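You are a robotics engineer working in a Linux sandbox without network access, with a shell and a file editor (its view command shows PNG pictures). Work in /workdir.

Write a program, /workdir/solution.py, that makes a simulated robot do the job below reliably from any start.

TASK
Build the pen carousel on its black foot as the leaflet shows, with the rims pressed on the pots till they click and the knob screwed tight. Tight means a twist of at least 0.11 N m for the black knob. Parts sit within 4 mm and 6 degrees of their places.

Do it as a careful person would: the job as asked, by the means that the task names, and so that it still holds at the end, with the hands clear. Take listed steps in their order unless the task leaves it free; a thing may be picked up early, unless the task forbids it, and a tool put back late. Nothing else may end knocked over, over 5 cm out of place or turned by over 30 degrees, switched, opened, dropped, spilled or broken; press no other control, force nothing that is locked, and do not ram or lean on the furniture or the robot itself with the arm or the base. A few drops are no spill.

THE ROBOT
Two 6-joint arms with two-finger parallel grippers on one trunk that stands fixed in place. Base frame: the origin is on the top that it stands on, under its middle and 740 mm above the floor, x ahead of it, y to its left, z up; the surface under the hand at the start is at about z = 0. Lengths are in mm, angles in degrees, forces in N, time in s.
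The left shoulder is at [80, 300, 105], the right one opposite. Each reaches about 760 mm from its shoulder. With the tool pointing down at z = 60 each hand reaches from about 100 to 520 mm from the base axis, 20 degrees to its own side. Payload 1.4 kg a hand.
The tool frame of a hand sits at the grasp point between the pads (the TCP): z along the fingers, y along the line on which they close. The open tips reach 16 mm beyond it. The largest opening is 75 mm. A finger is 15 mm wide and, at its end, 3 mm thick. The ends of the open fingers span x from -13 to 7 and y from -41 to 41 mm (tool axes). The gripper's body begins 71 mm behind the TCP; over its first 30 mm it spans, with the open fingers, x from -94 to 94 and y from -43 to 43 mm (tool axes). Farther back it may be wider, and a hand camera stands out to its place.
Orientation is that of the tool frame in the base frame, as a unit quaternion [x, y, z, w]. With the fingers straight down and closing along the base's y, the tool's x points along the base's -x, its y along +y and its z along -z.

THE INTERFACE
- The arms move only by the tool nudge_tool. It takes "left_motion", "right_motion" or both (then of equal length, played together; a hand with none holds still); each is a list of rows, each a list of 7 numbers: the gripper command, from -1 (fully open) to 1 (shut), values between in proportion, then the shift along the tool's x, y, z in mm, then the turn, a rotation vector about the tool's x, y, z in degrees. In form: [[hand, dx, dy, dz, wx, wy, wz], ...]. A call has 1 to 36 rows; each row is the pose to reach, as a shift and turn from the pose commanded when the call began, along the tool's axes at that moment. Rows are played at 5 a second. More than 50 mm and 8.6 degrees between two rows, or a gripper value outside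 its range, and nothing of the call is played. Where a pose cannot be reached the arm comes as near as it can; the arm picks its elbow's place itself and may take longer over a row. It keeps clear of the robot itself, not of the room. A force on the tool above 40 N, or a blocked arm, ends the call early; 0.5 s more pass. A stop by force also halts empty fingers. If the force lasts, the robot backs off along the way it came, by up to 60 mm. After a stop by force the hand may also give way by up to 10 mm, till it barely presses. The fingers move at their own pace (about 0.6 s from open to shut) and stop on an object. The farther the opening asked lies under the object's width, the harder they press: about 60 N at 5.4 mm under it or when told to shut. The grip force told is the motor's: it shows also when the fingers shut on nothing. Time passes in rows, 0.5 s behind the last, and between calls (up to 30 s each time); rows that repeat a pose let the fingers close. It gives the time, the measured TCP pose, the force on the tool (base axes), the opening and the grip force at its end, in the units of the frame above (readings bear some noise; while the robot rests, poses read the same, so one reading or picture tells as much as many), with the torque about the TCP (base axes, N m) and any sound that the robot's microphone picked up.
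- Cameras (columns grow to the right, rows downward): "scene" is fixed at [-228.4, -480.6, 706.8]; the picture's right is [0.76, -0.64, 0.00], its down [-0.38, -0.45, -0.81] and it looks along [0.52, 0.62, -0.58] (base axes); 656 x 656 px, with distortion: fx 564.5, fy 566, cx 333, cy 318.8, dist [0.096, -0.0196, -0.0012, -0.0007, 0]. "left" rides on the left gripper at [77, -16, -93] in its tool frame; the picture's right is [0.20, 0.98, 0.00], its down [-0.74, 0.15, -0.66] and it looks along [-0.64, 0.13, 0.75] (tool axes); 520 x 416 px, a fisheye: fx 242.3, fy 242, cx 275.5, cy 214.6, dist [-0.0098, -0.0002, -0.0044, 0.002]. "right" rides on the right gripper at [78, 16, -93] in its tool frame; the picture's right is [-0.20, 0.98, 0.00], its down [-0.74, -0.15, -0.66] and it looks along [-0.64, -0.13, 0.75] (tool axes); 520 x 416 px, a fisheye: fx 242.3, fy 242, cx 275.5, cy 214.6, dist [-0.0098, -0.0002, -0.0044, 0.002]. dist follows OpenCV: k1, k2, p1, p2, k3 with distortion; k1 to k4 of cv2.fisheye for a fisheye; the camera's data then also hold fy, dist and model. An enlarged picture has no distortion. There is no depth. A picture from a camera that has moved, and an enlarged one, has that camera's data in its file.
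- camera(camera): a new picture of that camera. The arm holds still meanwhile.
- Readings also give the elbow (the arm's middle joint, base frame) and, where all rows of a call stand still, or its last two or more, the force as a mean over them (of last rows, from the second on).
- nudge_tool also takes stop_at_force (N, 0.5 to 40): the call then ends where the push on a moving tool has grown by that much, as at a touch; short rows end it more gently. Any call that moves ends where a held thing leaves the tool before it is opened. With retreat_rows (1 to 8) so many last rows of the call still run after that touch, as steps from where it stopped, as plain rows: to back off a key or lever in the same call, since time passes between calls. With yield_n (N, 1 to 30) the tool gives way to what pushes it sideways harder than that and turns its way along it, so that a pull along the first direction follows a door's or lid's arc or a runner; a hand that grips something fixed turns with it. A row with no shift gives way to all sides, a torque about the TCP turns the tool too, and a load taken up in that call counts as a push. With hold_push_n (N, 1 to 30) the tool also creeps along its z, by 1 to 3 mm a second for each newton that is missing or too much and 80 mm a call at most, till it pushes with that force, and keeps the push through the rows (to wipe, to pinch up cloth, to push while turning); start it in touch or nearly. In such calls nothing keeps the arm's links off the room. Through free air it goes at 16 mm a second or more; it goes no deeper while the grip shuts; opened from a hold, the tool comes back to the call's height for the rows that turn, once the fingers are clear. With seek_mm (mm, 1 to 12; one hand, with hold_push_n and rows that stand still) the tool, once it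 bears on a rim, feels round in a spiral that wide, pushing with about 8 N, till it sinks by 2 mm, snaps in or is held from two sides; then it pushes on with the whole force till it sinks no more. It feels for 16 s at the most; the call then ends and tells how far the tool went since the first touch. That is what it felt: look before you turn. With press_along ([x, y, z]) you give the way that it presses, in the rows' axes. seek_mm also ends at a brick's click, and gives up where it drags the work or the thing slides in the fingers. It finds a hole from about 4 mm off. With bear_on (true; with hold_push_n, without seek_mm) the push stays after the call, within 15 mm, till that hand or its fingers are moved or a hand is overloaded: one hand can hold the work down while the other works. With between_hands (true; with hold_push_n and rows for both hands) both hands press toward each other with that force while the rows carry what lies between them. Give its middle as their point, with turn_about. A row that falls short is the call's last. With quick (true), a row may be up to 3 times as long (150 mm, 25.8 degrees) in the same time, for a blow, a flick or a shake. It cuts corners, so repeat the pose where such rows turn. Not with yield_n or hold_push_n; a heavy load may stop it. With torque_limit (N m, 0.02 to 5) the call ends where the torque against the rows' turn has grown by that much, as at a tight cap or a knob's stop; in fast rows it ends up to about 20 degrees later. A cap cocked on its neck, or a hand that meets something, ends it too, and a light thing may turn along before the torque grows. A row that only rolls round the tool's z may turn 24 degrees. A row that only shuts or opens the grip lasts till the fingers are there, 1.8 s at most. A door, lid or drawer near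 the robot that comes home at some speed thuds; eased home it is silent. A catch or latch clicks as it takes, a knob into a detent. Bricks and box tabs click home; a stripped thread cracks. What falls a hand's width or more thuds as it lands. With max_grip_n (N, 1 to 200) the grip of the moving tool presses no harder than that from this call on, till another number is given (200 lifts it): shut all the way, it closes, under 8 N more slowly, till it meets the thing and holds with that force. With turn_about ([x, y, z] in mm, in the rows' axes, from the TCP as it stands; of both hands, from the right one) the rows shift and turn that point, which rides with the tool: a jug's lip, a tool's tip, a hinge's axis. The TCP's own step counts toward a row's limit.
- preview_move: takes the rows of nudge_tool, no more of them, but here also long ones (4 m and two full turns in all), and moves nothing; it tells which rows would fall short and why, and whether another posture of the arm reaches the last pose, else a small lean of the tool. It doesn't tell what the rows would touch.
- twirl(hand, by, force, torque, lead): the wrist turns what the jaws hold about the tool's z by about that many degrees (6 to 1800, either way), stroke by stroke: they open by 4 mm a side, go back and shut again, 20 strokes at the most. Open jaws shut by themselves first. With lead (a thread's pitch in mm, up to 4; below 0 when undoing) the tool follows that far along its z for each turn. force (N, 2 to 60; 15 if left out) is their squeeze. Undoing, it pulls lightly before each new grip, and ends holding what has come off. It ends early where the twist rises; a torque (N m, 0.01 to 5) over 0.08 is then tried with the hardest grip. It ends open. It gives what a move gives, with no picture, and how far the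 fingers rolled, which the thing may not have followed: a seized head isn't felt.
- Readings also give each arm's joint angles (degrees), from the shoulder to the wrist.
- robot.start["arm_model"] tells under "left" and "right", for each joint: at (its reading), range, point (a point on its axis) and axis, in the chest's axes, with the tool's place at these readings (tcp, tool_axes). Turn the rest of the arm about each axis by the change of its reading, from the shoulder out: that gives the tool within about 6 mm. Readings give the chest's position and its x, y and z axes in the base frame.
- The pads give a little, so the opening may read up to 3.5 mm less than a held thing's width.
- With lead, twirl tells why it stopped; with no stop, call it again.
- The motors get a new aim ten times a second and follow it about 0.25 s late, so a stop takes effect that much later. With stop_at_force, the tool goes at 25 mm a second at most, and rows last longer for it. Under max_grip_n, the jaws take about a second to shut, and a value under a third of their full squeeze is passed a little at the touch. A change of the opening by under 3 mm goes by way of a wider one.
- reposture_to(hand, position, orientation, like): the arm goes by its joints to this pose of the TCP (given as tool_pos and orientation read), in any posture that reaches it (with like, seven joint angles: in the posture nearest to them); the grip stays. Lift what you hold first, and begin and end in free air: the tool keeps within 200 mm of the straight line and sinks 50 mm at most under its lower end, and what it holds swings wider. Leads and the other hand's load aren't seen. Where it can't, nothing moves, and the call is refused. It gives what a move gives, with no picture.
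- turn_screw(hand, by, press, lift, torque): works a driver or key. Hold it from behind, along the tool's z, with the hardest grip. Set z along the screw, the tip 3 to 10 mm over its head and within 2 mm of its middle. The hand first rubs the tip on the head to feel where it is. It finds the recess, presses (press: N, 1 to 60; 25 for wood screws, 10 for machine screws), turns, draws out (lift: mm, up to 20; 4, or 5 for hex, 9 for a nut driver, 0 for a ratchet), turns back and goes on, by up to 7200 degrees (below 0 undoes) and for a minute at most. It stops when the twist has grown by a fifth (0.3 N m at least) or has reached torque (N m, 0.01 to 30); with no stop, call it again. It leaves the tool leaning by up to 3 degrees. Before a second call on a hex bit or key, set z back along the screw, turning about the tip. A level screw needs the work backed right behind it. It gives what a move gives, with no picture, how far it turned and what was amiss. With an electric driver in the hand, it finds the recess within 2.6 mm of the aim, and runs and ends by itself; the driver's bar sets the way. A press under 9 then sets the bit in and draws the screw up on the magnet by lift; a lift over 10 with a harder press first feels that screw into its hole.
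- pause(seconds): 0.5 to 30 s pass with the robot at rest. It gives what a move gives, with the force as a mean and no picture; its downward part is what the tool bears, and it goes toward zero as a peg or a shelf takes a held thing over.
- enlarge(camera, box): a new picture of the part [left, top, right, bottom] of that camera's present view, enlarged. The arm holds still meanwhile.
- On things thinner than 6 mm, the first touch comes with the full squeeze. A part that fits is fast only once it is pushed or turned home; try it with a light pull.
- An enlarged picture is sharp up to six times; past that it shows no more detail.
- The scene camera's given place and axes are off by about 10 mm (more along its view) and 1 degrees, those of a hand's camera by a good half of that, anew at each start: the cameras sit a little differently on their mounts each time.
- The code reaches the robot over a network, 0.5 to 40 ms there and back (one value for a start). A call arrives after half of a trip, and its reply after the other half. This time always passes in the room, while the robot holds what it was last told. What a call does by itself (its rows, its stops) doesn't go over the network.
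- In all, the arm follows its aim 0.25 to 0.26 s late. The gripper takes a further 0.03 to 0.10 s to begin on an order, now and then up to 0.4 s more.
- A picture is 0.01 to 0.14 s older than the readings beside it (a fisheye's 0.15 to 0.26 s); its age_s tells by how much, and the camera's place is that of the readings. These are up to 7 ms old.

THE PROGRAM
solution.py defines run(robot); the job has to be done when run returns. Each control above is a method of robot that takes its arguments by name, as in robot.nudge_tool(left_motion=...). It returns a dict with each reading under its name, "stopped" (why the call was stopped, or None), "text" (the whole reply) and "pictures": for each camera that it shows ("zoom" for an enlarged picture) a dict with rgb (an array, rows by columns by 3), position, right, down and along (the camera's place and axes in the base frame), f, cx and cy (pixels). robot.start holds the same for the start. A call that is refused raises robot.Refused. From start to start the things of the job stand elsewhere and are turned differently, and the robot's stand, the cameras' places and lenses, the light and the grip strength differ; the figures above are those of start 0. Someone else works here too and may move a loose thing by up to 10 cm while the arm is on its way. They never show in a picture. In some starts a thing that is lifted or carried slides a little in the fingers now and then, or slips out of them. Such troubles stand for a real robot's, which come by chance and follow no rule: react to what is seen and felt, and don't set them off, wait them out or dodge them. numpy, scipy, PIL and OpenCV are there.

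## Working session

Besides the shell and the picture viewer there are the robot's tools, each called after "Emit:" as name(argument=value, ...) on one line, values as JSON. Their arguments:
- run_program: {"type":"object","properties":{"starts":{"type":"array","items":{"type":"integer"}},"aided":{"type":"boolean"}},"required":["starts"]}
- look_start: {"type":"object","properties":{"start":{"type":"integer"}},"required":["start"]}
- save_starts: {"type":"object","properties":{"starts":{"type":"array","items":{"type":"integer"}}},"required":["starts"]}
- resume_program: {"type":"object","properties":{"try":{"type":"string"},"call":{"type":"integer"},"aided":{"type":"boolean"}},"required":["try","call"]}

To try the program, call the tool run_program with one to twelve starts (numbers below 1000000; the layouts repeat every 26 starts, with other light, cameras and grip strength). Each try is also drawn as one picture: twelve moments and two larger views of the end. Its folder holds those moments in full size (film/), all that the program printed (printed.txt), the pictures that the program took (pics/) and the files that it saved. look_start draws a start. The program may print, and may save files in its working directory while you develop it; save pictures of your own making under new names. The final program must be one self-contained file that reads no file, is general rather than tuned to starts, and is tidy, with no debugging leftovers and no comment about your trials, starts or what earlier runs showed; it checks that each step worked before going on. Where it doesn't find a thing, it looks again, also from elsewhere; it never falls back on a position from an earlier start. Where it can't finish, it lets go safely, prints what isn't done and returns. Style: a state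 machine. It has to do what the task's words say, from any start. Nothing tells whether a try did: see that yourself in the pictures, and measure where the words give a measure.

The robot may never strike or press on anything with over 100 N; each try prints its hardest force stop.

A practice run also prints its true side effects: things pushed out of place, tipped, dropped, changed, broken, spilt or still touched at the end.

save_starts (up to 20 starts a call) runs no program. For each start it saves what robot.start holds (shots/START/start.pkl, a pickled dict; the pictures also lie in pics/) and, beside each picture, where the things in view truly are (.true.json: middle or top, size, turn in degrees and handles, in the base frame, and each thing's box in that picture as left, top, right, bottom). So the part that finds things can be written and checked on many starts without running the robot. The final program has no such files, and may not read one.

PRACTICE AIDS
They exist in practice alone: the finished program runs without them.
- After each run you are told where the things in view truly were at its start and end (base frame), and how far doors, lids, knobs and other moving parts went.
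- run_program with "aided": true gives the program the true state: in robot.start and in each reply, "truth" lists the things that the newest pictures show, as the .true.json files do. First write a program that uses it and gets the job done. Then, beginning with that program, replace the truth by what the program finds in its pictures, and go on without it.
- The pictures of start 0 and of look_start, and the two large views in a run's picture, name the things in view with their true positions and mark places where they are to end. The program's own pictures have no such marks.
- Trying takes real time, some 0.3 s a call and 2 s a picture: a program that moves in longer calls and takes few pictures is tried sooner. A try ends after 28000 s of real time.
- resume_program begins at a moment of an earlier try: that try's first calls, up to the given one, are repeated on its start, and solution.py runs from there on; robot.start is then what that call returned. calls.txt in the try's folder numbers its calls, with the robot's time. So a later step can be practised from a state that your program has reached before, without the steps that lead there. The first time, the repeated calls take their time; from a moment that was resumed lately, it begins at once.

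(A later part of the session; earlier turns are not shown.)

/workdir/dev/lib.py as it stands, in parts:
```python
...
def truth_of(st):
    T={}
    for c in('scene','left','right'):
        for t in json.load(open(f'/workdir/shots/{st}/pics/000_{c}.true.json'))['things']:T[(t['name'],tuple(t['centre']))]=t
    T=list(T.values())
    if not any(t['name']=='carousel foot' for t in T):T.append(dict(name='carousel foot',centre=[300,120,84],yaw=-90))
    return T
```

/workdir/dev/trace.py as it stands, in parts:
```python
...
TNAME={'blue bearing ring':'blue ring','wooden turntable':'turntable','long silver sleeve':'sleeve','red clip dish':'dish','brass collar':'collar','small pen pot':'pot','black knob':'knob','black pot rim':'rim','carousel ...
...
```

```bash
cd /workdir && cat src/50_world.py src/60_arm.py; cat dev/trace.py dev/lib.py dev/mont.py
```

```text
# ---------------------------------------------------------------------------------------------
# What is where
# ---------------------------------------------------------------------------------------------

class Thing:
    """A part. Its pose is kept relative to what carries it: a hand, another part or (None) the table."""

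    def __init__(self, kind, belief):
        self.kind, self.belief, self.slot = kind, belief, belief.slot()
        self.carrier = self.offset = None
        self.built_in = False

    @property
    def known(self):
        return self.offset is not None

    def put(self, offset, sigma, carrier=None):
        self.offset, self.carrier = offset, carrier
        self.belief.reset(self.slot, sigma)

    def forget(self):
        self.carrier = self.offset = None
        self.built_in = False

    def loosen(self, sigma):
        self.belief.loosen(self.slot, sigma)

    def frame(self):
        own = Frame(self.offset) @ self.belief.frame(self.slot)
        return self.carrier.frame() @ own if self.carrier else own

    @property
    def pose(self):
        own = self.offset @ twist_pose(self.belief.mean[self.slot])
        return self.carrier.pose @ own if self.carrier else own

    @property
    def position(self):
        return self.pose[:3, 3]

    def corners(self):
        span = (-self.kind.radius, self.kind.radius)
        return transform(self.pose, box_corners(span, span, (0, self.kind.height)) * [0.8, 0.8, 1])


class Camera:
    """A camera, fixed in the room or riding on an arm."""

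    def __init__(self, robot, name, belief, arm=None):
        picture = robot.start["pictures"].get(name) or robot.camera(camera=name)["pictures"][name]
        self.robot, self.name, self.belief, self.arm = robot, name, belief, arm
        self.lens, self.cast = Lens(picture), colour_cast(picture)
        self.mount = inverse(arm.read_pose()) @ picture_pose(picture) if arm else picture_pose(picture)
        self.slot = belief.slot([5, 5, 5, 0.4, 0.4, 0.4] if arm else [8, 8, 14, 0.7, 0.7, 0.7])

    def on_mount(self):
        return Frame(self.mount) @ self.belief.frame(self.slot)

    def frame(self):
        return self.arm.frame() @ self.on_mount() if self.arm else self.on_mount()

    def wide(self):
        return View(self.robot.camera(camera=self.name)["pictures"][self.name], self)

    def enlarged(self, middle, size):
        size = int(np.clip(size, self.lens.size.max() / 6, self.lens.size.min()))
        left, top = (int(v) for v in np.clip(middle - size / 2, 0, self.lens.size - size))
        reply = self.robot.enlarge(camera=self.name, box=[left, top, left + size, top + size])
        return View(reply["pictures"]["zoom"], self)

    def close_up(self, points, margin=8):
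        """An enlarged picture that shows these points."""
        pixels = np.clip(self.lens.project(transform(inverse(self.frame().pose), points)), 0, self.lens.size)
        return self.enlarged((pixels.min(0) + pixels.max(0)) / 2, np.ptp(pixels, axis=0).max() + 2 * margin)


class World:
    """The arms, cameras and parts, and how pictures correct what is believed of them."""

    GOOD_FIT = 0.5

    def __init__(self, robot):
        self.belief = Belief()
        self.arms = []
        self.arms += [Arm(robot, name, self) for name in ("left", "right")]
        self.scene = Camera(robot, "scene", self.belief)
        kinds = [FOOT, RING, TURNTABLE, POT, POT, POT, RIM, RIM, RIM, SLEEVE, DISH, COLLAR, KNOB]
        self.things = [Thing(kind, self.belief) for kind in kinds]
        self.foot, self.turntable = self.all(FOOT)[0], self.all(TURNTABLE)[0]

    def all(self, kind):
        return [thing for thing in self.things if thing.kind is kind]

    def known(self):
        return [thing for thing in self.things if thing.known]

    def screen(self, camera, but=None):
        """A function that tells which points the arms and the known parts hide from a camera."""
        eye = camera.frame().pose[:3, 3]
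        parts = [(thing.kind, inverse(thing.pose), transform(thing.pose, UP * thing.kind.height / 2))
                 for thing in self.known() if thing is not but]
        hands = [(inverse(arm.pose), arm.opening, 0.7 if arm is camera.arm else 2.0) for arm in self.arms]
        balls = np.vstack([arm.shadow_balls(with_camera=arm is not camera.arm) for arm in self.arms] + [MAST_BALLS])

        def passes_within(points, centres, radii):
            ray = points - eye
            share = np.clip((centres - eye) @ ray.T / (ray ** 2).sum(1), 0, 1)
            return norm(eye + share[..., None] * ray - centres[:, None], axis=2) < radii[:, None]

        def hidden(points):
            result = passes_within(points, balls[:, :3], balls[:, 3]).any(0)
            for back, opening, margin in hands:
                result |= gripper_hides(transform(back, points), transform(back, eye), opening, margin)
            for kind, back, middle in parts:
                if passes_within(points, middle[None], np.hypot([kind.radius], kind.height / 2)).any():
                    result |= kind.hides(transform(back, points), transform(back, eye))
            return result

        return hidden

    def match(self, view, kind, pose, spread, hidden, least=0.3, guesses=2, promise=0.1):
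        """Looks for a part near a pose, given in the camera's axes.

        Gives the share of its outline that would show there, and the best fit or None.
        """
        camera = view.camera.frame().pose
        pixel = norm(transform(pose, UP * kind.height / 2)) / view.lens.focal[0]

        def showing(at, points):
            chosen = view.lens.shows(transform(at, points))
            if chosen.any():
                chosen[chosen] = ~hidden(transform(camera @ at, points[chosen]))
            return chosen

        def whole_outline(at):
            return kind.outline(inverse(at)[:3, 3], max(2.5 * pixel, kind.radius / 16))

        def outline_at(at):
            outline = whole_outline(at)
            return outline.only(showing(at, outline.points))

        def skin_at(at):
            skin = kind.skin[~kind.hides(kind.skin, inverse(at)[:3, 3])]
            return skin[showing(at, skin)]

        if kind.radius < 4 * pixel or not view.lens.shows(transform(pose, [0 * UP, kind.height * UP]), -200).any():
            return 0.0, None
        outline = whole_outline(pose)
        chosen = showing(pose, outline.points)
        seen = float(chosen.mean())
        if seen < least or chosen.sum() < 14:
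            return 0.0, None
        skin = skin_at(pose)
        starts, step = view.guesses(pose, spread, outline.only(chosen), skin, kind.colour if len(skin) > 5 else None, guesses)
        best = None
        for twist, score in starts:
            if score < max(promise, 0.7 * starts[0][1]):
                break
            match = view.fit(pose, spread, outline_at, twist, 1.6 * step)
            if match:
                at = pose @ twist_pose(match.twist)
                skin = view.lens.project(transform(at, skin_at(at)))
                match.colour = float(sample(view.colour_map(kind.colour), skin[None]).mean()) if len(skin) > 5 else 1.0
                match.seen = seen
                if best is None or match.quality > best.quality + 0.03:
                    best = match
        return seen, best

    def track(self, view, thing, least=0.3):
        """Measures a known part in a picture: True if it is there, False if not, None if it doesn't show."""
        frame = view.camera.frame().inverse() @ thing.frame()
        spread = 1.5 * self.belief.spread(frame) + np.diag([0.3, 0.3, 0.3, 0.2, 0.2, 0.0]) ** 2
        seen, match = self.match(view, thing.kind, frame.pose, spread, self.screen(view.camera, thing), least)
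        found = match is not None and match.quality > self.GOOD_FIT and match.surprise < 25
        trace("track", self, view, thing, frame, seen, match, found)
        if found:
            self.belief.update(frame, match.information, match.pull)
            return True
        return False if seen > 0.55 else None

    def track_all(self, view):
        """Measures every known part, those first that cannot be mistaken for another."""
        order = [TURNTABLE, DISH, RING, FOOT, COLLAR, POT, RIM, KNOB, SLEEVE]
        things = sorted(self.known(), key=lambda thing: order.index(thing.kind))
        return {thing: self.track(view, thing) for thing in things}

    def find_fingers(self, arm):
        """Measures where the camera sits on the hand by the outline of the open fingers."""
        outline = finger_outline(arm.opening)
        view = arm.camera.close_up(transform(arm.pose, outline.points), margin=20)
        frame = arm.camera.on_mount().inverse()
        spread = self.belief.spread(frame) + 0.01 * np.eye(6)

        def outline_at(at):
            return outline.only(view.lens.shows(transform(at, outline.points)))

        starts, step = view.guesses(frame.pose, spread, outline, count=6)
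        matches = [view.fit(frame.pose, spread, outline_at, twist, 1.6 * step) for twist, _ in starts]
        match = max(filter(None, matches), key=lambda m: m.support, default=None)
        trace("fingers", arm, match)
        if match is None or match.support < 0.65:
            return False
        self.belief.update(frame, match.information, match.pull)
        return True

    def candidates(self, view, kind, spots, but=None):
        """Where in a picture an upright part of this kind may stand, near these spots: (quality, pose) pairs."""
        camera = view.camera.frame().pose
        back, hidden = inverse(camera), self.screen(view.camera, but)
        middles = transform(back, spots + UP * kind.solids[0].top / 2)
        pixels = view.lens.project(middles)
        reach = (SPOT_STEP * 0.7 + kind.radius) * view.lens.focal[0] / norm(middles, axis=1)
        telltale = view.colour_map("black" if kind is SLEEVE else kind.colour)
        least = 25 if kind is SLEEVE else 0.45 * kind.radius ** 2
        sigma = SPOT_STEP / 4.6
        spread = np.diag([sigma, sigma, 0.5, 0.5, 0.5, 20 if kind is TURNTABLE else 0]) ** 2
        found = []
        for index in np.flatnonzero(view.lens.shows(middles, -20)):
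            (left, top), (right, bottom) = np.maximum([pixels[index] - reach[index], pixels[index] + reach[index]], 0).astype(int)
            if telltale[top:bottom, left:right].sum() * (norm(middles[index]) / view.lens.focal[0]) ** 2 < least:
                continue
            pose = make_pose(spots[index])
            _, match = self.match(view, kind, back @ pose, spread, lambda points: np.zeros(len(points), bool), promise=0.2)
            if match and match.quality > 0.3:
                pose = pose @ twist_pose(match.twist * [1, 1, 0, 0, 0, 1])
                ray = unit(transform(inverse(pose), camera[:3, 3])) * norm(middles[index]) * 0.02
                near = np.diag([1.5, 1.5, 0.5, 1, 1, 3 if kind is TURNTABLE else 0]) ** 2
                near[:3, :3] += np.outer(ray, ray)
                seen, match = self.match(view, kind, back @ pose, near, hidden, least=0.4, guesses=1)
                if match and match.quality > 0.4:
                    found.append((match.quality * (0.75 + 0.25 * seen), pose))
        return found


SPOT_STEP = 50.0
MAST_BALLS = np.array([(0, 0, z, 24) for z in range(60, 900, 25)] + [(0, 0, 25, 50)], float)


# ---------------------------------------------------------------------------------------------
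# Moving an arm
# ---------------------------------------------------------------------------------------------

class Arm:
    """An arm: where its hand truly is, and how to bring it to a true pose in spite of friction."""

    WOBBLE = np.array([0.1, 0.12, 0.12, 0.2, 0.2, 0.2])
    LINK_MASSES = np.array([1.3, 0.9, 0.8, 0.7])
    BEARS = np.array([[0, 0, 0, 0], [1, 1, 1, 1], [0, 1, 1, 1], [0, 0, 1, 1], [0, 0, 0, 1], [0, 0, 0, 1]])

    def __init__(self, robot, name, world):
        self.robot, self.name, self.world = robot, name, world
        self.side = 1 if name == "left" else -1
        self.base = arm_base(self.side)
        belief = self.belief = world.belief
        self.base_slot = belief.slot([3, 3, 3, 0.8, 0.8, 0.3])
        self.offset_slot = belief.slot([1.2, 1.5, 1.5, 2.2, 2.2, 2.2])
        self.sag_slot = belief.slot([0, 0.15, 0.25, 1.2, 1.2, 0])
        self.play_slot = belief.slot(0.1, [-0.22, -0.03, -0.03, -0.08, -0.2, -0.2])
        self.scale_slot = belief.slot(0.6)
        self.wobble_slot = belief.slot(self.WOBBLE)
        self.joint_slots = slice(self.offset_slot.start, self.wobble_slot.stop)
        self.joints = None
        self.read(robot.start)
        self.command = self.joints.copy()
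        self.lead = np.array([[-0.6, -1.1, -1.3, -0.8, -0.8, -0.7], [0.6, 0.6, 0.9, 0.8, 0.8, 0.7]])
        self.asked_opening = self.opening
        self.in_step = False
        self.camera = Camera(robot, name, belief, self)

    def read(self, reply):
        joints = np.delete(np.array(reply[self.name + "_joint angles"], float), 2)
        miss = reply[self.name + "_tool_pos"] - self.base - arm_chain(joints, self.side)[0][:3, 3]
        slope = arm_jacobian(joints, self.side)[:3]
        joints += slope.T @ np.linalg.solve(slope @ slope.T + 8 * np.eye(3), miss)
        if self.joints is not None and norm(joints - self.joints) > 0.3:
            self.belief.reset(self.wobble_slot, self.WOBBLE, keep=0.98 * math.exp(-norm(joints - self.joints) / 80))
        self.joints = joints
        self.opening = float(reply[self.name + "_grip_width"])
        self.force = np.array(reply[self.name + "_contact_force"], float)
        self.torque = np.array(reply[self.name + "_ft_torque"], float)

    def read_pose(self):
        return shifted(arm_chain(self.joints, self.side)[0], self.base)

    def _error_terms(self, joints, strain):
        """What each joint's error grows with: nothing, its load, the motor's pull, its angle, and chance."""
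        tool, points, axes = arm_chain(joints, self.side)
        weights = np.array([(points[1] + points[2]) / 2, (points[2] + points[3]) / 2, points[4],
                            transform(tool, [-39, 0, -86])])
        masses = self.BEARS * self.LINK_MASSES
        lever = masses @ weights - masses.sum(1)[:, None] * points
        load = 0.0098 * (lever[:, 0] * axes[:, 1] - lever[:, 1] * axes[:, 0])
        return np.array([np.ones(6), load - [0, 5, 4, 0.6, 0, 0], np.tanh(strain / 0.4),
                         (joints - [20, 10, 100, 40, 90, 0]) * RAD, np.ones(6)])

    def _error(self, joints, strain):
        return (self._error_terms(joints, strain) * self.belief.mean[self.joint_slots].reshape(-1, 6)).sum(0)

    def _stand(self):
        return shifted(twist_pose(self.belief.mean[self.base_slot]), self.base)

    def true_joints(self):
        return self.joints + self._error(self.joints, self.command - self.joints)

    @property
    def pose(self):
        return self._stand() @ arm_chain(self.true_joints(), self.side)[0]

    def frame(self):
        joints = self.true_joints()
        hand = Frame(arm_chain(joints, self.side)[0])
        slope = np.kron(np.eye(2), hand.pose[:3, :3].T) @ arm_jacobian(joints, self.side)
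        terms = self._error_terms(self.joints, self.command - self.joints)
        hand.slope[:, self.joint_slots] = np.hstack([slope * term for term in terms])
        return Frame(make_pose(self.base)) @ self.belief.frame(self.base_slot) @ hand

    def solve(self, pose, margin=2.0, strain=0.0):
        """The joint readings at which the hand truly has this pose, or None if there are none."""
        true = arm_joints(inverse(self._stand()) @ pose, self.side)
        if true is None:
            return None
        joints = true - self._error(true - self.belief.mean[self.offset_slot], strain + np.zeros(6))
        return joints if (joints > JOINT_LOW + margin).all() and (joints < JOINT_HIGH - margin).all() else None

    def balls(self, pose, opening):
        """Balls that cover the hand and then the links, with the hand at this pose."""
        stand = self._stand()
        _, points, axes = arm_chain(arm_joints(inverse(stand) @ pose, self.side), self.side)
        hand, links = hand_balls(opening, self.side), link_balls(points, axes, self.side)
        hand[:, :3], links[:, :3] = transform(pose, hand[:, :3]), transform(stand, links[:, :3])
        return np.vstack([hand, links])

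    def shadow_balls(self, with_camera):
        """The balls that can hide something from a camera, the fingers and palm left out."""
        balls = self.balls(self.pose, self.opening)
        palm_end = 2 * len(FINGER_BALLS) + len(PALM_BALLS)
        socle = [(*self.base[:2], 40, 50)]
        return np.vstack([balls[palm_end - 5:palm_end], balls[palm_end + (0 if with_camera else 10):], socle])

    def _take(self, reply):
        for arm in self.world.arms:
            arm.read(reply)
        trace("reply", self, reply)
        return reply

    def _synchronise(self):
        """Gives the arm an absolute command, so that the relative ones that follow are known exactly."""
        joints = np.clip(self.joints, JOINT_LOW + 1, JOINT_HIGH - 1)
        pose = shifted(arm_chain(joints, self.side)[0], self.base)
        try:
            self._take(self.robot.reposture_to(hand=self.name, position=pose[:3, 3].tolist(),
                                               orientation=Rotation.from_matrix(pose[:3, :3]).as_quat().tolist(),
                                               like=np.insert(joints, 2, 0).tolist()))
        except self.robot.Refused:
            return
        self.command, self.in_step = joints, True

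    def _rows(self, commands):
        back = inverse(arm_chain(self.command, self.side)[0])
        grip = float(np.clip(1 - 2 * self.asked_opening / FULL_OPENING, -1, 1))
        return [[grip, *pose_twist(back @ arm_chain(joints, self.side)[0]).tolist()] for joints in commands]

    def send(self, commands, **options):
        """Plays joint commands, one for each row. Gives the last reply with the text of all."""
        steps, text = [], ""
        for start, end in zip([self.command, *commands], commands):
            twist = pose_twist(inverse(arm_chain(start, self.side)[0]) @ arm_chain(end, self.side)[0])
            steps += list(np.linspace(start, end, int(max(norm(twist[:3]) / 46, norm(twist[3:]) / 8.2)) + 2)[1:])
        for first in range(0, len(steps), 36):
            batch = steps[first:first + 36]
            reply = self.robot.nudge_tool(**{self.name + "_motion": self._rows(batch)}, **options)
            self.command = batch[-1]
            text += self._take(reply)["text"]
            if reply["stopped"] or "out of reach" in reply["text"]:
                self.command, self.in_step = self.joints.copy(), False
                break
        return {**reply, "text": text}

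    def follow(self, path, rest=1, **options):
        """Moves through joint readings, leading each joint by the angle that overcomes its friction."""
        commands, command, last = [], self.command, self.joints
        direction = np.zeros(6)
        for joints in path:
            moves = abs(joints - last) > np.where((joints - last) * direction > 0, 0, 0.07)
            direction = np.where(moves, np.sign(joints - last), direction)
            last = np.where(moves, joints, last)
            command = np.where(moves, joints + np.where(direction > 0, self.lead[1], self.lead[0]), command)
            commands.append(np.clip(command, JOINT_LOW - 4 * (np.arange(6) == 2) + 0.2, JOINT_HIGH - 0.2))
        before = self.joints
        reply = self.send(commands + [commands[-1]] * rest, **options)
        if not reply["stopped"]:
            reply["directions"] = direction
            reply["moved"] = (self.joints - before) * direction > 0.08
        return reply

    def _learn_friction(self, reply):
        """After a move through free air, a joint that moved trails its command by just its friction."""
        for joint in np.flatnonzero(reply.get("directions", [])):
            sign = reply["directions"][joint]
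            trail = self.command[joint] - self.joints[joint]
            self.lead[int(sign > 0), joint] = np.clip(trail + (0 if reply["moved"][joint] else 0.05 * sign), -4, 4)

    def glide(self, poses, speed, learn=True, **options):
        """Moves the hand along true poses at `speed` mm a row, easing in and out."""
        way = np.array([self.joints] + [self.solve(pose, 0.5) for pose in poses])
        hands = [arm_chain(joints, self.side)[0] for joints in way]
        twists = np.array([pose_twist(inverse(a) @ b) for a, b in zip(hands, hands[1:])])
        lengths = np.max([norm(twists[:, :3], axis=1), 5 * norm(twists[:, 3:], axis=1),
                          3.5 * abs(np.diff(way, axis=0)).max(1)], 0)
        steps = np.diff(way, axis=0)
        strain = self.command - self.joints
        for index, step in enumerate(steps):
            strain = np.where(abs(step) > 0.07, np.sign(step) * 0.7, strain)
            way[index + 1] -= self.belief.mean[self.play_slot] * np.tanh(strain / 0.4)
        marks = np.r_[0, np.cumsum(lengths + 1e-6)]
        count = math.ceil(marks[-1] / speed) + 2
        pace = np.minimum(np.minimum(np.arange(1, count + 1) / 2, (np.arange(count, 0, -1) - 0.6) / 2.8), 1)
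        stops = np.cumsum(pace) / pace.sum() * marks[-1]
        reply = self.follow(np.stack([np.interp(stops, marks, column) for column in way.T], 1), **options)
        if learn:
            self._learn_friction(reply)
        return reply

    def settle(self, pose, point=PAD, within=0.5, tries=5):
        """Corrects the hand until a point of it (tool axes) is where this pose puts it. Gives the miss."""
        for attempt in range(tries + 1):
            now = self.pose
            miss = transform(pose, point) - transform(now, point)
            turn = now[:3, :3] @ pose_twist(inverse(now) @ pose)[3:]
            if attempt == tries or (norm(miss * [1, 1, 0.6]) < within and norm(turn) < 0.4 + within):
                trace("settle", attempt, miss, turn)
                return norm(miss)
            self._learn_friction(self.follow([self.joints + self._small_step(now, point, miss, turn)], rest=2))

    def _small_step(self, now, point, miss, turn):
        """Joint steps for a small correction, leaving out those too fine for a joint to follow."""
        slope = arm_jacobian(self.joints, self.side)
        slope[:3] += np.cross(slope[3:].T, now[:3, :3] @ point).T * RAD
        weight = np.array([1, 1, 0.7, 1.2, 1.2, 0.5])
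        slope, goal = slope * weight[:, None], np.r_[miss, turn] * weight
        used = np.ones(6, bool)
        while True:
            step = np.linalg.solve((slope * used).T @ (slope * used) + 0.02 * np.eye(6), (slope * used).T @ goal)
            finest = np.argmin(np.where(used, abs(step), np.inf))
            if abs(step[finest]) > 0.08 or used.sum() == 1:
                break
            used[finest] = False
        slack = self.belief.mean[self.play_slot] * (0.94 * np.sign(step) - np.tanh((self.command - self.joints) / 0.4))
        return np.where(used, np.sign(step) * np.maximum(abs(step) - np.sign(step) * slack, 0.075), 0)

    def set_opening(self, opening):
        self.asked_opening = min(opening, FULL_OPENING)
        return self.send([self.command] * 3)

    def shut(self, squeeze):
        self.asked_opening = 0.0
        return self.send([self.command] * 5, max_grip_n=squeeze)


import pickle,time,os,sys
np.set_printoptions(precision=2,suppress=True,linewidth=220)
TR=dict(n=0,recs=[],truth={},quiet=False,t=0)
def trace(what,*a):
    if what=='track':
        w,view,thing,frame,seen,m,found=a
        if seen>0:
            print(f"      [{getattr(view,'n',0)}] {view.camera.name}{'' if view.lens.dist is not None else '+'} {thing.kind.name} seen {seen:.2f}",'none' if m is None else f"sup {m.support:.2f} col {m.colour:.2f} sur {m.surprise:.1f} tw {np.round(m.twist,1)}",'' if found else 'MISS')
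            try:
                hid=w.screen(view.camera,thing);cp=view.camera.frame().pose;out=[]
                for P in([frame.pose]+([frame.pose@twist_pose(m.twist)] if m else [])):
                    o=thing.kind.outline(inverse(P)[:3,3],max(4*norm(P[:3,3])/view.lens.focal[0],.5));o=o.only(~hid(transform(cp@P,o.points))&view.lens.shows(transform(P,o.points)));out.append(view.lens.project(transform(P,o.points)).astype(np.float32))
                TR['recs'].append(dict(n=getattr(view,'n',0),cam=view.camera.name,kind=thing.kind.name,px=out,found=found,pose=P,prior=frame.pose,spread=w.belief.spread(frame),campose=cp,cast=view.camera.cast,outline=(o.points.astype(np.float32),o.tangents.astype(np.float32),o.outward.astype(np.float32),o.curve),held=isinstance(thing.carrier,Arm),sup=m and m.support))
            except Exception as e:print('trace err',e)
    elif what=='fingers':print('   fingers',a[0].name,a[1] and (round(a[1].support,2),a[1].twist))
    elif what=='reply':
        arm,r=a;TR['t']=r.get('t',0)
        ex=[l for l in r['text'].split('\n') if not l.startswith(('left_','right_','chest','t:')) and 'joints allow' not in l]
        if ex or r['stopped']:print('   !! call',TR['n'],r['stopped'],ex)
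    elif what=='settle':print('     settle',a[0],a[1],a[2])
    else:print(f"  #{TR['n']} t={TR['t']:.0f}",what,*a)
class Spy:
    def __init__(s,r):
        s.r=r;s.start=r.start;s.Refused=r.Refused;s.log=[('start',{},s.slim(r.start))];s.note(r.start)
    def slim(s,r):return {**r,'pictures':{k:{a:b for a,b in v.items() if a!='rgb'} for k,v in r.get('pictures',{}).items()}}
    def note(s,r):
        if r.get('truth') and r.get('pictures'):TR['truth']=r['truth']
    def __getattr__(s,k):
        f=getattr(s.r,k)
        def g(**kw):
            TR['n']+=1
            try:r=f(**kw)
            except s.Refused as e:print('   !! refused',k,e);s.log.append((k,kw,str(e)));raise
            s.log.append((k,kw,s.slim(r)));s.note(r);return r
        return g
_vi=View.__init__
def _vi2(self,*a):_vi(self,*a);self.n=TR['n']
View.__init__=_vi2
TNAME={'blue bearing ring':'blue ring','wooden turntable':'turntable','long silver sleeve':'sleeve','red clip dish':'dish','brass collar':'collar','small pen pot':'pot','black knob':'knob','black pot rim':'rim','carousel foot':'foot'}
def vs_truth(w,things=None):
    for t in things or w.known():
        c=transform(t.pose,UP*t.kind.height/2);T=[x for x in TR['truth'] if TNAME.get(x['name'])==t.kind.name]
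        if T:
            x=min(T,key=lambda x:norm(x['centre']-c));print('      truth',t.kind.name,x['centre'],'tilt',x['tilt'],'yaw',x['yaw'],x['foot_top_z'],'est-true',np.round(c-x['centre'],1),'lean',round(lean(t.pose),1),{k:v for k,v in x.items() if k not in('name','centre','size','yaw','tilt','foot_top_z','box')} or '')
if 'run' in globals():
    _run=run
    def run(robot):
        spy=Spy(robot);t0=time.time()
        try:_run(spy)
        except Exception:
            import traceback;traceback.print_exc(file=sys.stdout)
        finally:
            pickle.dump(dict(log=spy.log,recs=TR['recs']),open('log.pkl','wb'));print('real',round(time.time()-t0),'cpu',round(time.process_time()))
import glob,sys,json
sys.path.insert(0,'/workdir/dev')
for _f in sorted(glob.glob('/workdir/src/*.py'))+['/workdir/dev/trace.py']:exec(compile(open(_f).read(),_f,'exec'))
from mont import mont
class Fake:
    class Refused(Exception):pass
    def __init__(s,st):s.start=pickle.load(open(f'/workdir/shots/{st}/start.pkl','rb'))
def truth_of(st):
    T={}
    for c in('scene','left','right'):
        for t in json.load(open(f'/workdir/shots/{st}/pics/000_{c}.true.json'))['things']:T[(t['name'],tuple(t['centre']))]=t
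    T=list(T.values())
    if not any(t['name']=='carousel foot' for t in T):T.append(dict(name='carousel foot',centre=[300,120,84],yaw=-90))
    return T
import sys,cv2,numpy as np
def mont(ims,cols,out,h=520,gain=1.0):
    L=[]
    for im in ims:
        if isinstance(im,str):
            n=im.split('/')[-1];im=cv2.imread(im)
        else:n=''
        im=cv2.resize(im,(int(im.shape[1]*h/im.shape[0]),h),interpolation=cv2.INTER_AREA if h<im.shape[0] else cv2.INTER_CUBIC)
        if gain!=1: im=(255*(im/255.)**(1/gain)).astype(np.uint8)
        cv2.putText(im,n,(3,12),0,.45,(0,255,255),1);L.append(im)
    w=max(i.shape[1] for i in L)
    L=[np.pad(i,((0,0),(0,w-i.shape[1]),(0,0))) for i in L]
    while len(L)%cols:L.append(np.zeros_like(L[0]))
    cv2.imwrite(out,np.vstack([np.hstack(L[i:i+cols]) for i in range(0,len(L),cols)]))
if __name__=='__main__':
    mont(sys.argv[4:],int(sys.argv[1]),'/tmp/m.png',int(sys.argv[2]),float(sys.argv[3]))
```

View /workdir/start0/pics/000_scene.png

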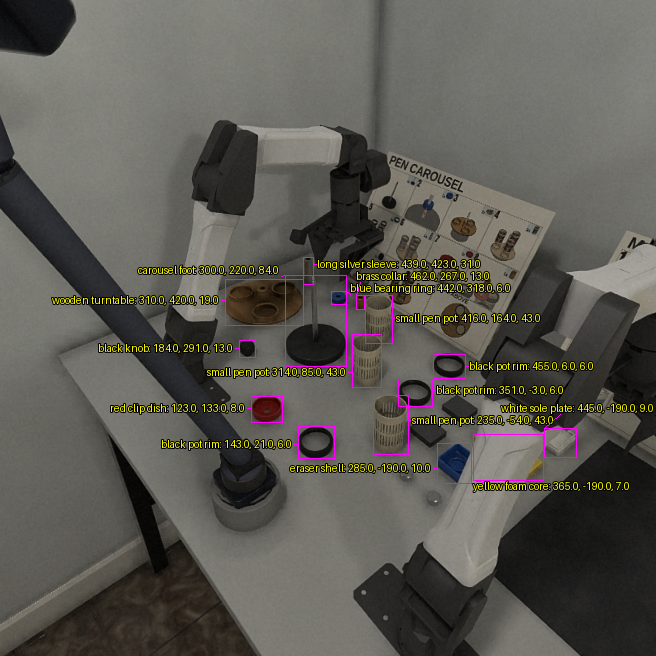

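```bash
cd /workdir && cat solution.py; cat shots/0/pics/000_scene.true.json | head -c 2500; echo; ls runs/*/ | head -80; python3 - <<'E'
import sys
sys.path.insert(0,'dev')
from lib import *
for s in range(13):
    T=truth_of(s)
    print(s,' | '.join(f"{TNAME.get(t['name'],t['name'])[:9]} {t['centre'][0]:.0f},{t['centre'][1]:.0f}" for t in sorted(T,key=lambda t:t['name'])))
E
```

```text
import numpy as np
from scipy.spatial.transform import Rotation as Ro
def rx(a):
    c,s=np.cos(np.radians(a)),np.sin(np.radians(a));return np.array([[1,0,0],[0,c,-s],[0,s,c]])
def ry(a):
    c,s=np.cos(np.radians(a)),np.sin(np.radians(a));return np.array([[c,0,s],[0,1,0],[-s,0,c]])
def rz(a):
    c,s=np.cos(np.radians(a)),np.sin(np.radians(a));return np.array([[c,-s,0],[s,c,0],[0,0,1]])
LO=np.array([-148,-88,2,-88,2,-118.]);HI=np.array([173,118,175,88,178,118.])
L1,L2,A2,L3=264.,252.24,13.76,74.3
TO=np.array([44.,0,166.])
def fk(q,s):  # s=+1 left
    R=rz(-s*q[0]);p=np.array([60,300*s,105.1])+R@[20,0,0]
    p=p+R@ry(q[1])@[0,0,L1]+R@ry(q[1]+q[2]-A2)@[0,0,L2]
    R=R@ry(q[1]+q[2]+q[3]);p=p+R@[0,0,L3]
    R=R@rx(-s*(q[4]-90))@rz(-s*q[5])
    return p+R@TO,R
def ik(p,R,s):
    W=p-R@TO-np.array([60,300*s,105.1]);psi=np.degrees(np.arctan2(W[1],W[0]))
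    M=rz(-psi)@R
    b=np.degrees(np.arctan2(M[0,2],M[2,2]))%360;a=-np.degrees(np.arcsin(M[1,2]));c=np.degrees(np.arctan2(M[1,0],M[1,1]))
    r=np.hypot(W[0],W[1])-20-L3*np.sin(np.radians(b));z=W[2]-L3*np.cos(np.radians(b))
    d=np.hypot(r,z);ce=(d*d-L1*L1-L2*L2)/(2*L1*L2)
    if abs(ce)>1:return None
    e=np.arccos(ce);q2=np.degrees(np.arctan2(r,z)-np.arctan2(L2*np.sin(e),L1+L2*np.cos(e)));q3=np.degrees(e)+A2
    return np.array([-s*psi,q2,q3,b-q2-q3,90-s*a,-s*c])
def ok(q,m=4):
    return q is not None and (q>LO+m).all() and (q<HI-m).all() and q[2]>A2+15
def ori(az,al):
    # az: heading of tool +x (camera side); al>0: camera side raised
    return rz(az)@ry(-al)@np.diag([1.,-1,-1])
import cv2
class Cam:
    def __init__(s,p):
        s.rgb=p.get('rgb');s.p=np.array(p['position'],float)
        U,_,V=np.linalg.svd(np.c_[p['right'],p['down'],p['along']]);s.R=U@V
        s.f=np.array([p['f'],p.get('fy',p['f'])]);s.c=np.array([p['cx'],p['cy']]);s.k=p.get('dist');s.model=p.get('model')
    def pix(s,X):
        X=np.asarray(X,float);x,y,z=X[...,0],X[...,1],X[...,2];k=s.k
        if s.model=='fisheye':
            r=np.hypot(x,y)+1e-9;t=np.arctan2(r,z);t2=t*t;g=t*(1+t2*(k[0]+t2*(k[1]+t2*(k[2]+t2*k[3]))))/r;u,v=x*g,y*g
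        else:
            z=np.maximum(z,1e-3);u,v=x/z,y/z
            if s.model=='radial':
                r2=u*u+v*v;g=1+r2*(k[0]+r2*(k[1]+r2*k[4]));u,v=u*g+2*k[2]*u*v+k[3]*(r2+2*u*u),v*g+k[2]*(r2+2*v*v)+2*k[3]*u*v
        return np.stack([u,v],-1)*s.f+s.c
    def proj(s,P):return s.pix((np.asarray(P,float)-s.p)@s.R)
import pickle
class Arm:
    def __init__(s,robot,h):
        s.r=robot;s.h=h;s.s=1 if h=='left' else -1;s.g=-1
    def sync(s,q):
        p,R=fk(q,s.s);r=s.r.reposture_to(hand=s.h,position=p.tolist(),orientation=Ro.from_matrix(R).as_quat().tolist());s.q=np.array(q,float);return r
    def play(s,qs,**k):
        for i in range(0,len(qs),36):
            p0,R0=fk(s.q,s.s);rows=[]
            for q in qs[i:i+36]:
                p,R=fk(q,s.s);rows.append([s.g,*(R0.T@(p-p0)).tolist(),*Ro.from_matrix(R0.T@R).as_rotvec(degrees=True).tolist()])
            r=s.r.nudge_tool(**{s.h+'_motion':rows},**k);s.q=np.array(q,float)
            if r['stopped'] or 'reach' in r['text']:print(r['text'])
        r['qc']=s.q.copy();r['hand']=s.h
        return r
    def goq(s,q,**k):
        n=1
        while True:
            qs=[s.q+(q-s.q)*i/n for i in range(n+1)];P=[fk(x,s.s) for x in qs]
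            if all(np.linalg.norm(a[0]-b[0])<35 and Ro.from_matrix(a[1].T@b[1]).magnitude()<.14 for a,b in zip(P,P[1:])):break
            n+=1
        return s.play(qs[1:]+[q]*2,**k)
    def go(s,p,R,**k):return s.goq(ik(np.array(p,float),R,s.s),**k)
def run(robot):
    log=[robot.start];sc=Cam(robot.start['pictures']['scene'])
    A={h:Arm(robot,h) for h in('left','right')};park=np.array([0,-60,140,30,90,0.])
    for a in A.values():a.sync(park)
    for h,a in A.items():
        a.goq(np.array([0,-40,100,30,90,0.]))
        for w in(75,55,35,15,1,75):
            a.g=1-w/37.5;r=a.play([a.q]*5);r['pic']=robot.camera(camera=h)['pictures'][h];r['zoom']=robot.enlarge(camera=h,box=[180,140,370,330])['pictures']['zoom'];r['tag']='open';log.append(r)
        a.goq(park)
    a=A['left'];p=np.array([380,150,290.]);d=p-sc.p;d/=np.linalg.norm(d);z=np.cross(d,[0,0,1]);z/=np.linalg.norm(z)
    a.goq(np.array([0,-20,110,10,90,0.]))
    for y in(d,np.cross(z,d),-np.cross(z,d)):
        R=np.c_[np.cross(y,z),y,z];q=ik(p,R,1);print(q)
        if not ok(q):continue
        r=a.goq(q);u,v=sc.proj(p-70*z);w=85
        r['zoom']=robot.enlarge(camera='scene',box=[int(u-w),int(v-w),int(u+w),int(v+w)])['pictures']['zoom'];r['tag']='side';log.append(r)
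    pickle.dump(log,open('log.pkl','wb'))
{"time_s": 0.0, "things": [{"name": "blue bearing ring", "centre": [442.0, 318.0, 6.0], "size": [34.0, 34.0, 12.0], "yaw": -170.0, "tilt": 0, "foot_top_z": [0.0, 12.0], "box": [331, 291, 346, 304]}, {"name": "wooden turntable", "centre": [310.0, 420.0, 19.0], "size": [174.0, 174.0, 38.0], "yaw": -90.0, "tilt": 0, "foot_top_z": [0.0, 38.0], "box": [225, 279, 303, 325]}, {"name": "long silver sleeve", "centre": [439.0, 423.0, 31.0], "size": [21.0, 21.0, 62.0], "yaw": -17.0, "tilt": 0, "foot_top_z": [0.0, 62.0], "box": [303, 257, 313, 284]}, {"name": "red clip dish", "centre": [123.0, 133.0, 8.0], "size": [53.0, 53.0, 15.0], "yaw": 106.0, "tilt": 0, "foot_top_z": [0.0, 15.0], "box": [251, 396, 282, 422]}, {"name": "brass collar", "centre": [462.0, 267.0, 13.0], "size": [19.0, 19.0, 26.0], "yaw": -63.0, "tilt": 0, "foot_top_z": [0.0, 26.0], "box": [356, 295, 364, 309]}, {"name": "small pen pot", "centre": [235.0, -54.0, 43.0], "size": [52.0, 52.0, 85.0], "yaw": -7.0, "tilt": 0, "foot_top_z": [0.0, 85.0], "box": [373, 395, 408, 454]}, {"name": "small pen pot", "centre": [314.0, 85.0, 43.0], "size": [52.0, 52.0, 85.0], "yaw": -82.0, "tilt": 0, "foot_top_z": [0.0, 85.0], "box": [352, 334, 381, 387]}, {"name": "small pen pot", "centre": [416.0, 164.0, 43.0], "size": [52.0, 52.0, 85.0], "yaw": -150.0, "tilt": 0, "foot_top_z": [0.0, 85.0], "box": [365, 295, 392, 343]}, {"name": "black knob", "centre": [184.0, 291.0, 13.0], "size": [30.0, 30.0, 26.0], "yaw": -152.0, "tilt": 0, "foot_top_z": [0.0, 26.0], "box": [239, 340, 255, 357]}, {"name": "black pot rim", "centre": [143.0, 21.0, 6.0], "size": [59.0, 59.0, 12.0], "yaw": -146.0, "tilt": 0, "foot_top_z": [0.0, 12.0], "box": [298, 426, 334, 458]}, {"name": "black pot rim", "centre": [351.0,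 -3.0, 6.0], "size": [59.0, 59.0, 12.0], "yaw": 98.0, "tilt": 0, "foot_top_z": [0.0, 12.0], "box": [398, 379, 432, 406]}, {"name": "black pot rim", "centre": [455.0, 6.0, 6.0], "size": [59.0, 59.0, 12.0], "yaw": 81.0, "tilt": 0, "foot_top_z": [0.0, 12.0], "box": [433, 354, 465, 378]}, {"name": "yellow foam core", "centre": [365.0, -190.0, 7.0], "size": [100.0, 41.0, 14.0], "yaw": -90.0, "tilt": 0, "foot_top_z": [0.0, 14.0], "box": [473, 434, 543, 480]}, {"name": "carousel foot", "centre": [300.0, 220.0, 84.0], "size": [120.0, 120.0, 168.0], "yaw": -90.0, "tilt": 0, "foot_top_z": [0.0, 168.0], "box": [285, 275, 346, 366]}, {"name": "white sole plate", "centre": [445.0, -190.0, 9.0], "size": [110.0, 50.0, 17.0], "yaw": -90.0, "tilt": 
runs/002_start0/:
calls.txt
film
film.png
pics
printed.txt
solution.py

runs/003_start0/:
calls.txt
film
film.png
pics
printed.txt
solution.py

runs/004_start6/:
calls.txt
film
film.png
pics
printed.txt
solution.py

runs/005_start32/:
calls.txt
film
film.png
log.pkl
pics
printed.txt
solution.py

runs/005_start6/:
calls.txt
film
film.png
log.pkl
pics
printed.txt
solution.py

runs/006_start6/:
calls.txt
film
film.png
log.pkl
pics
printed.txt
solution.py
0 knob 184,291 | rim 143,21 | rim 351,-3 | rim 455,6 | blue ring 442,318 | collar 462,267 | foot 300,220 | eraser sh 285,-190 | sleeve 439,423 | dish 123,133 | pot 235,-54 | pot 314,85 | pot 416,164 | white sol 445,-190 | turntable 310,420 | yellow fo 365,-190
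1 knob 332,-98 | rim 131,-134 | rim 221,-101 | rim 474,-154 | blue ring 433,175 | collar 245,-25 | foot 300,120 | eraser sh 285,-290 | grey felt 380,-182 | sleeve 453,111 | dish 451,288 | pot 161,86 | pot 381,-1 | pot 470,16 | white sol 445,-290 | turntable 254,313 | yellow fo 365,-290
2 knob 467,57 | rim 96,2 | rim 90,-117 | rim 240,-71 | blue ring 132,227 | collar 344,12 | foot 300,120 | eraser sh 285,-290 | grey felt 380,-182 | sleeve 273,-2 | dish 438,137 | pot 455,-142 | pot 137,126 | pot 452,-61 | white sol 445,-290 | turntable 324,304 | yellow fo 365,-290
3 knob 139,189 | rim 277,-7 | rim 74,122 | rim 368,22 | blue ring 186,131 | collar 228,323 | foot 300,220 | eraser sh 285,-190 | sleeve 475,20 | dish 457,196 | pot 158,423 | pot 294,109 | pot 460,109 | white sol 445,-190 | turntable 373,414 | yellow fo 365,-190
4 knob 394,120 | rim 235,337 | rim 436,422 | rim 455,-18 | blue ring 342,377 | collar 383,350 | foot 509,297 | grey felt 296,83 | leaflet 343,-336 | sleeve 601,339 | dish 566,172 | round mag 205,120 | pot 388,245 | pot 451,194 | pot 498,113 | turntable 637,470
5 knob 303,-30 | rim 478,-170 | rim 267,-108 | rim 457,47 | blue ring 194,124 | collar 245,8 | foot 300,120 | eraser sh 285,-290 | grey felt 380,-182 | sleeve 362,-8 | dish 412,128 | pot 121,60 | pot 47,-119 | pot 458,301 | white sol 445,-290 | turntable 255,314 | yellow fo 365,-290
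6 knob 180,-42 | rim 206,-116 | rim 358,-95 | rim 508,-162 | blue ring 135,179 | collar 238,-14 | foot 300,120 | eraser sh 285,-290 | grey felt 380,-182 | sleeve 164,284 | dish 413,153 | pot 175,63 | pot 331,-11 | pot 463,67 | white sol 445,-290 | turntable 335,302 | yellow fo 365,-290
7 knob 162,-23 | rim 142,-94 | rim 327,-108 | rim 344,-31 | blue ring 187,137 | collar 453,262 | foot 300,120 | eraser sh 285,-290 | grey felt 380,-182 | sleeve 399,180 | dish 457,57 | pot 238,-20 | pot 160,95 | pot 428,-28 | white sol 445,-290 | turntable 293,303 | yellow fo 365,-290
8 knob 439,79 | rim 130,47 | rim 337,-13 | rim 377,-106 | blue ring 112,221 | collar 214,245 | foot 300,120 | eraser sh 285,-290 | grey felt 380,-182 | sleeve 122,145 | dish 427,148 | pot 154,-88 | pot 544,-144 | pot 467,-7 | white sol 445,-290 | turntable 386,328 | yellow fo 365,-290
9 knob 348,-91 | rim 246,-93 | rim 134,-31 | rim 411,16 | blue ring 361,263 | collar 455,-139 | foot 300,120 | eraser sh 285,-290 | grey felt 380,-182 | sleeve 377,212 | dish 75,113 | pot 164,61 | pot 420,107 | pot 295,7 | white sol 445,-290 | turntable 221,299 | yellow fo 365,-290
10 knob 499,80 | rim 216,334 | rim 416,60 | rim 481,155 | blue ring 324,382 | collar 737,363 | foot 509,297 | grey felt 296,83 | leaflet 343,-336 | sleeve 683,326 | dish 559,185 | pot 394,428 | pot 334,261 | pot 400,198 | white sol 322,-95 | turntable 631,446
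11 knob 256,-25 | rim 117,77 | rim 345,0 | rim 438,1 | blue ring 177,418 | collar 158,287 | foot 300,220 | eraser sh 285,-190 | sleeve 485,374 | dish 419,256 | pot 449,142 | pot 345,93 | pot 218,97 | white sol 445,-190 | turntable 331,401 | yellow fo 365,-190
12 knob 245,150 | rim 337,362 | rim 264,281 | rim 434,51 | blue ring 448,383 | collar 534,90 | foot 509,297 | grey felt 296,83 | leaflet 343,-336 | sleeve 415,455 | dish 614,207 | round mag 205,120 | pot 373,514 | pot 373,145 | pot 532,169 | turntable 663,427
```

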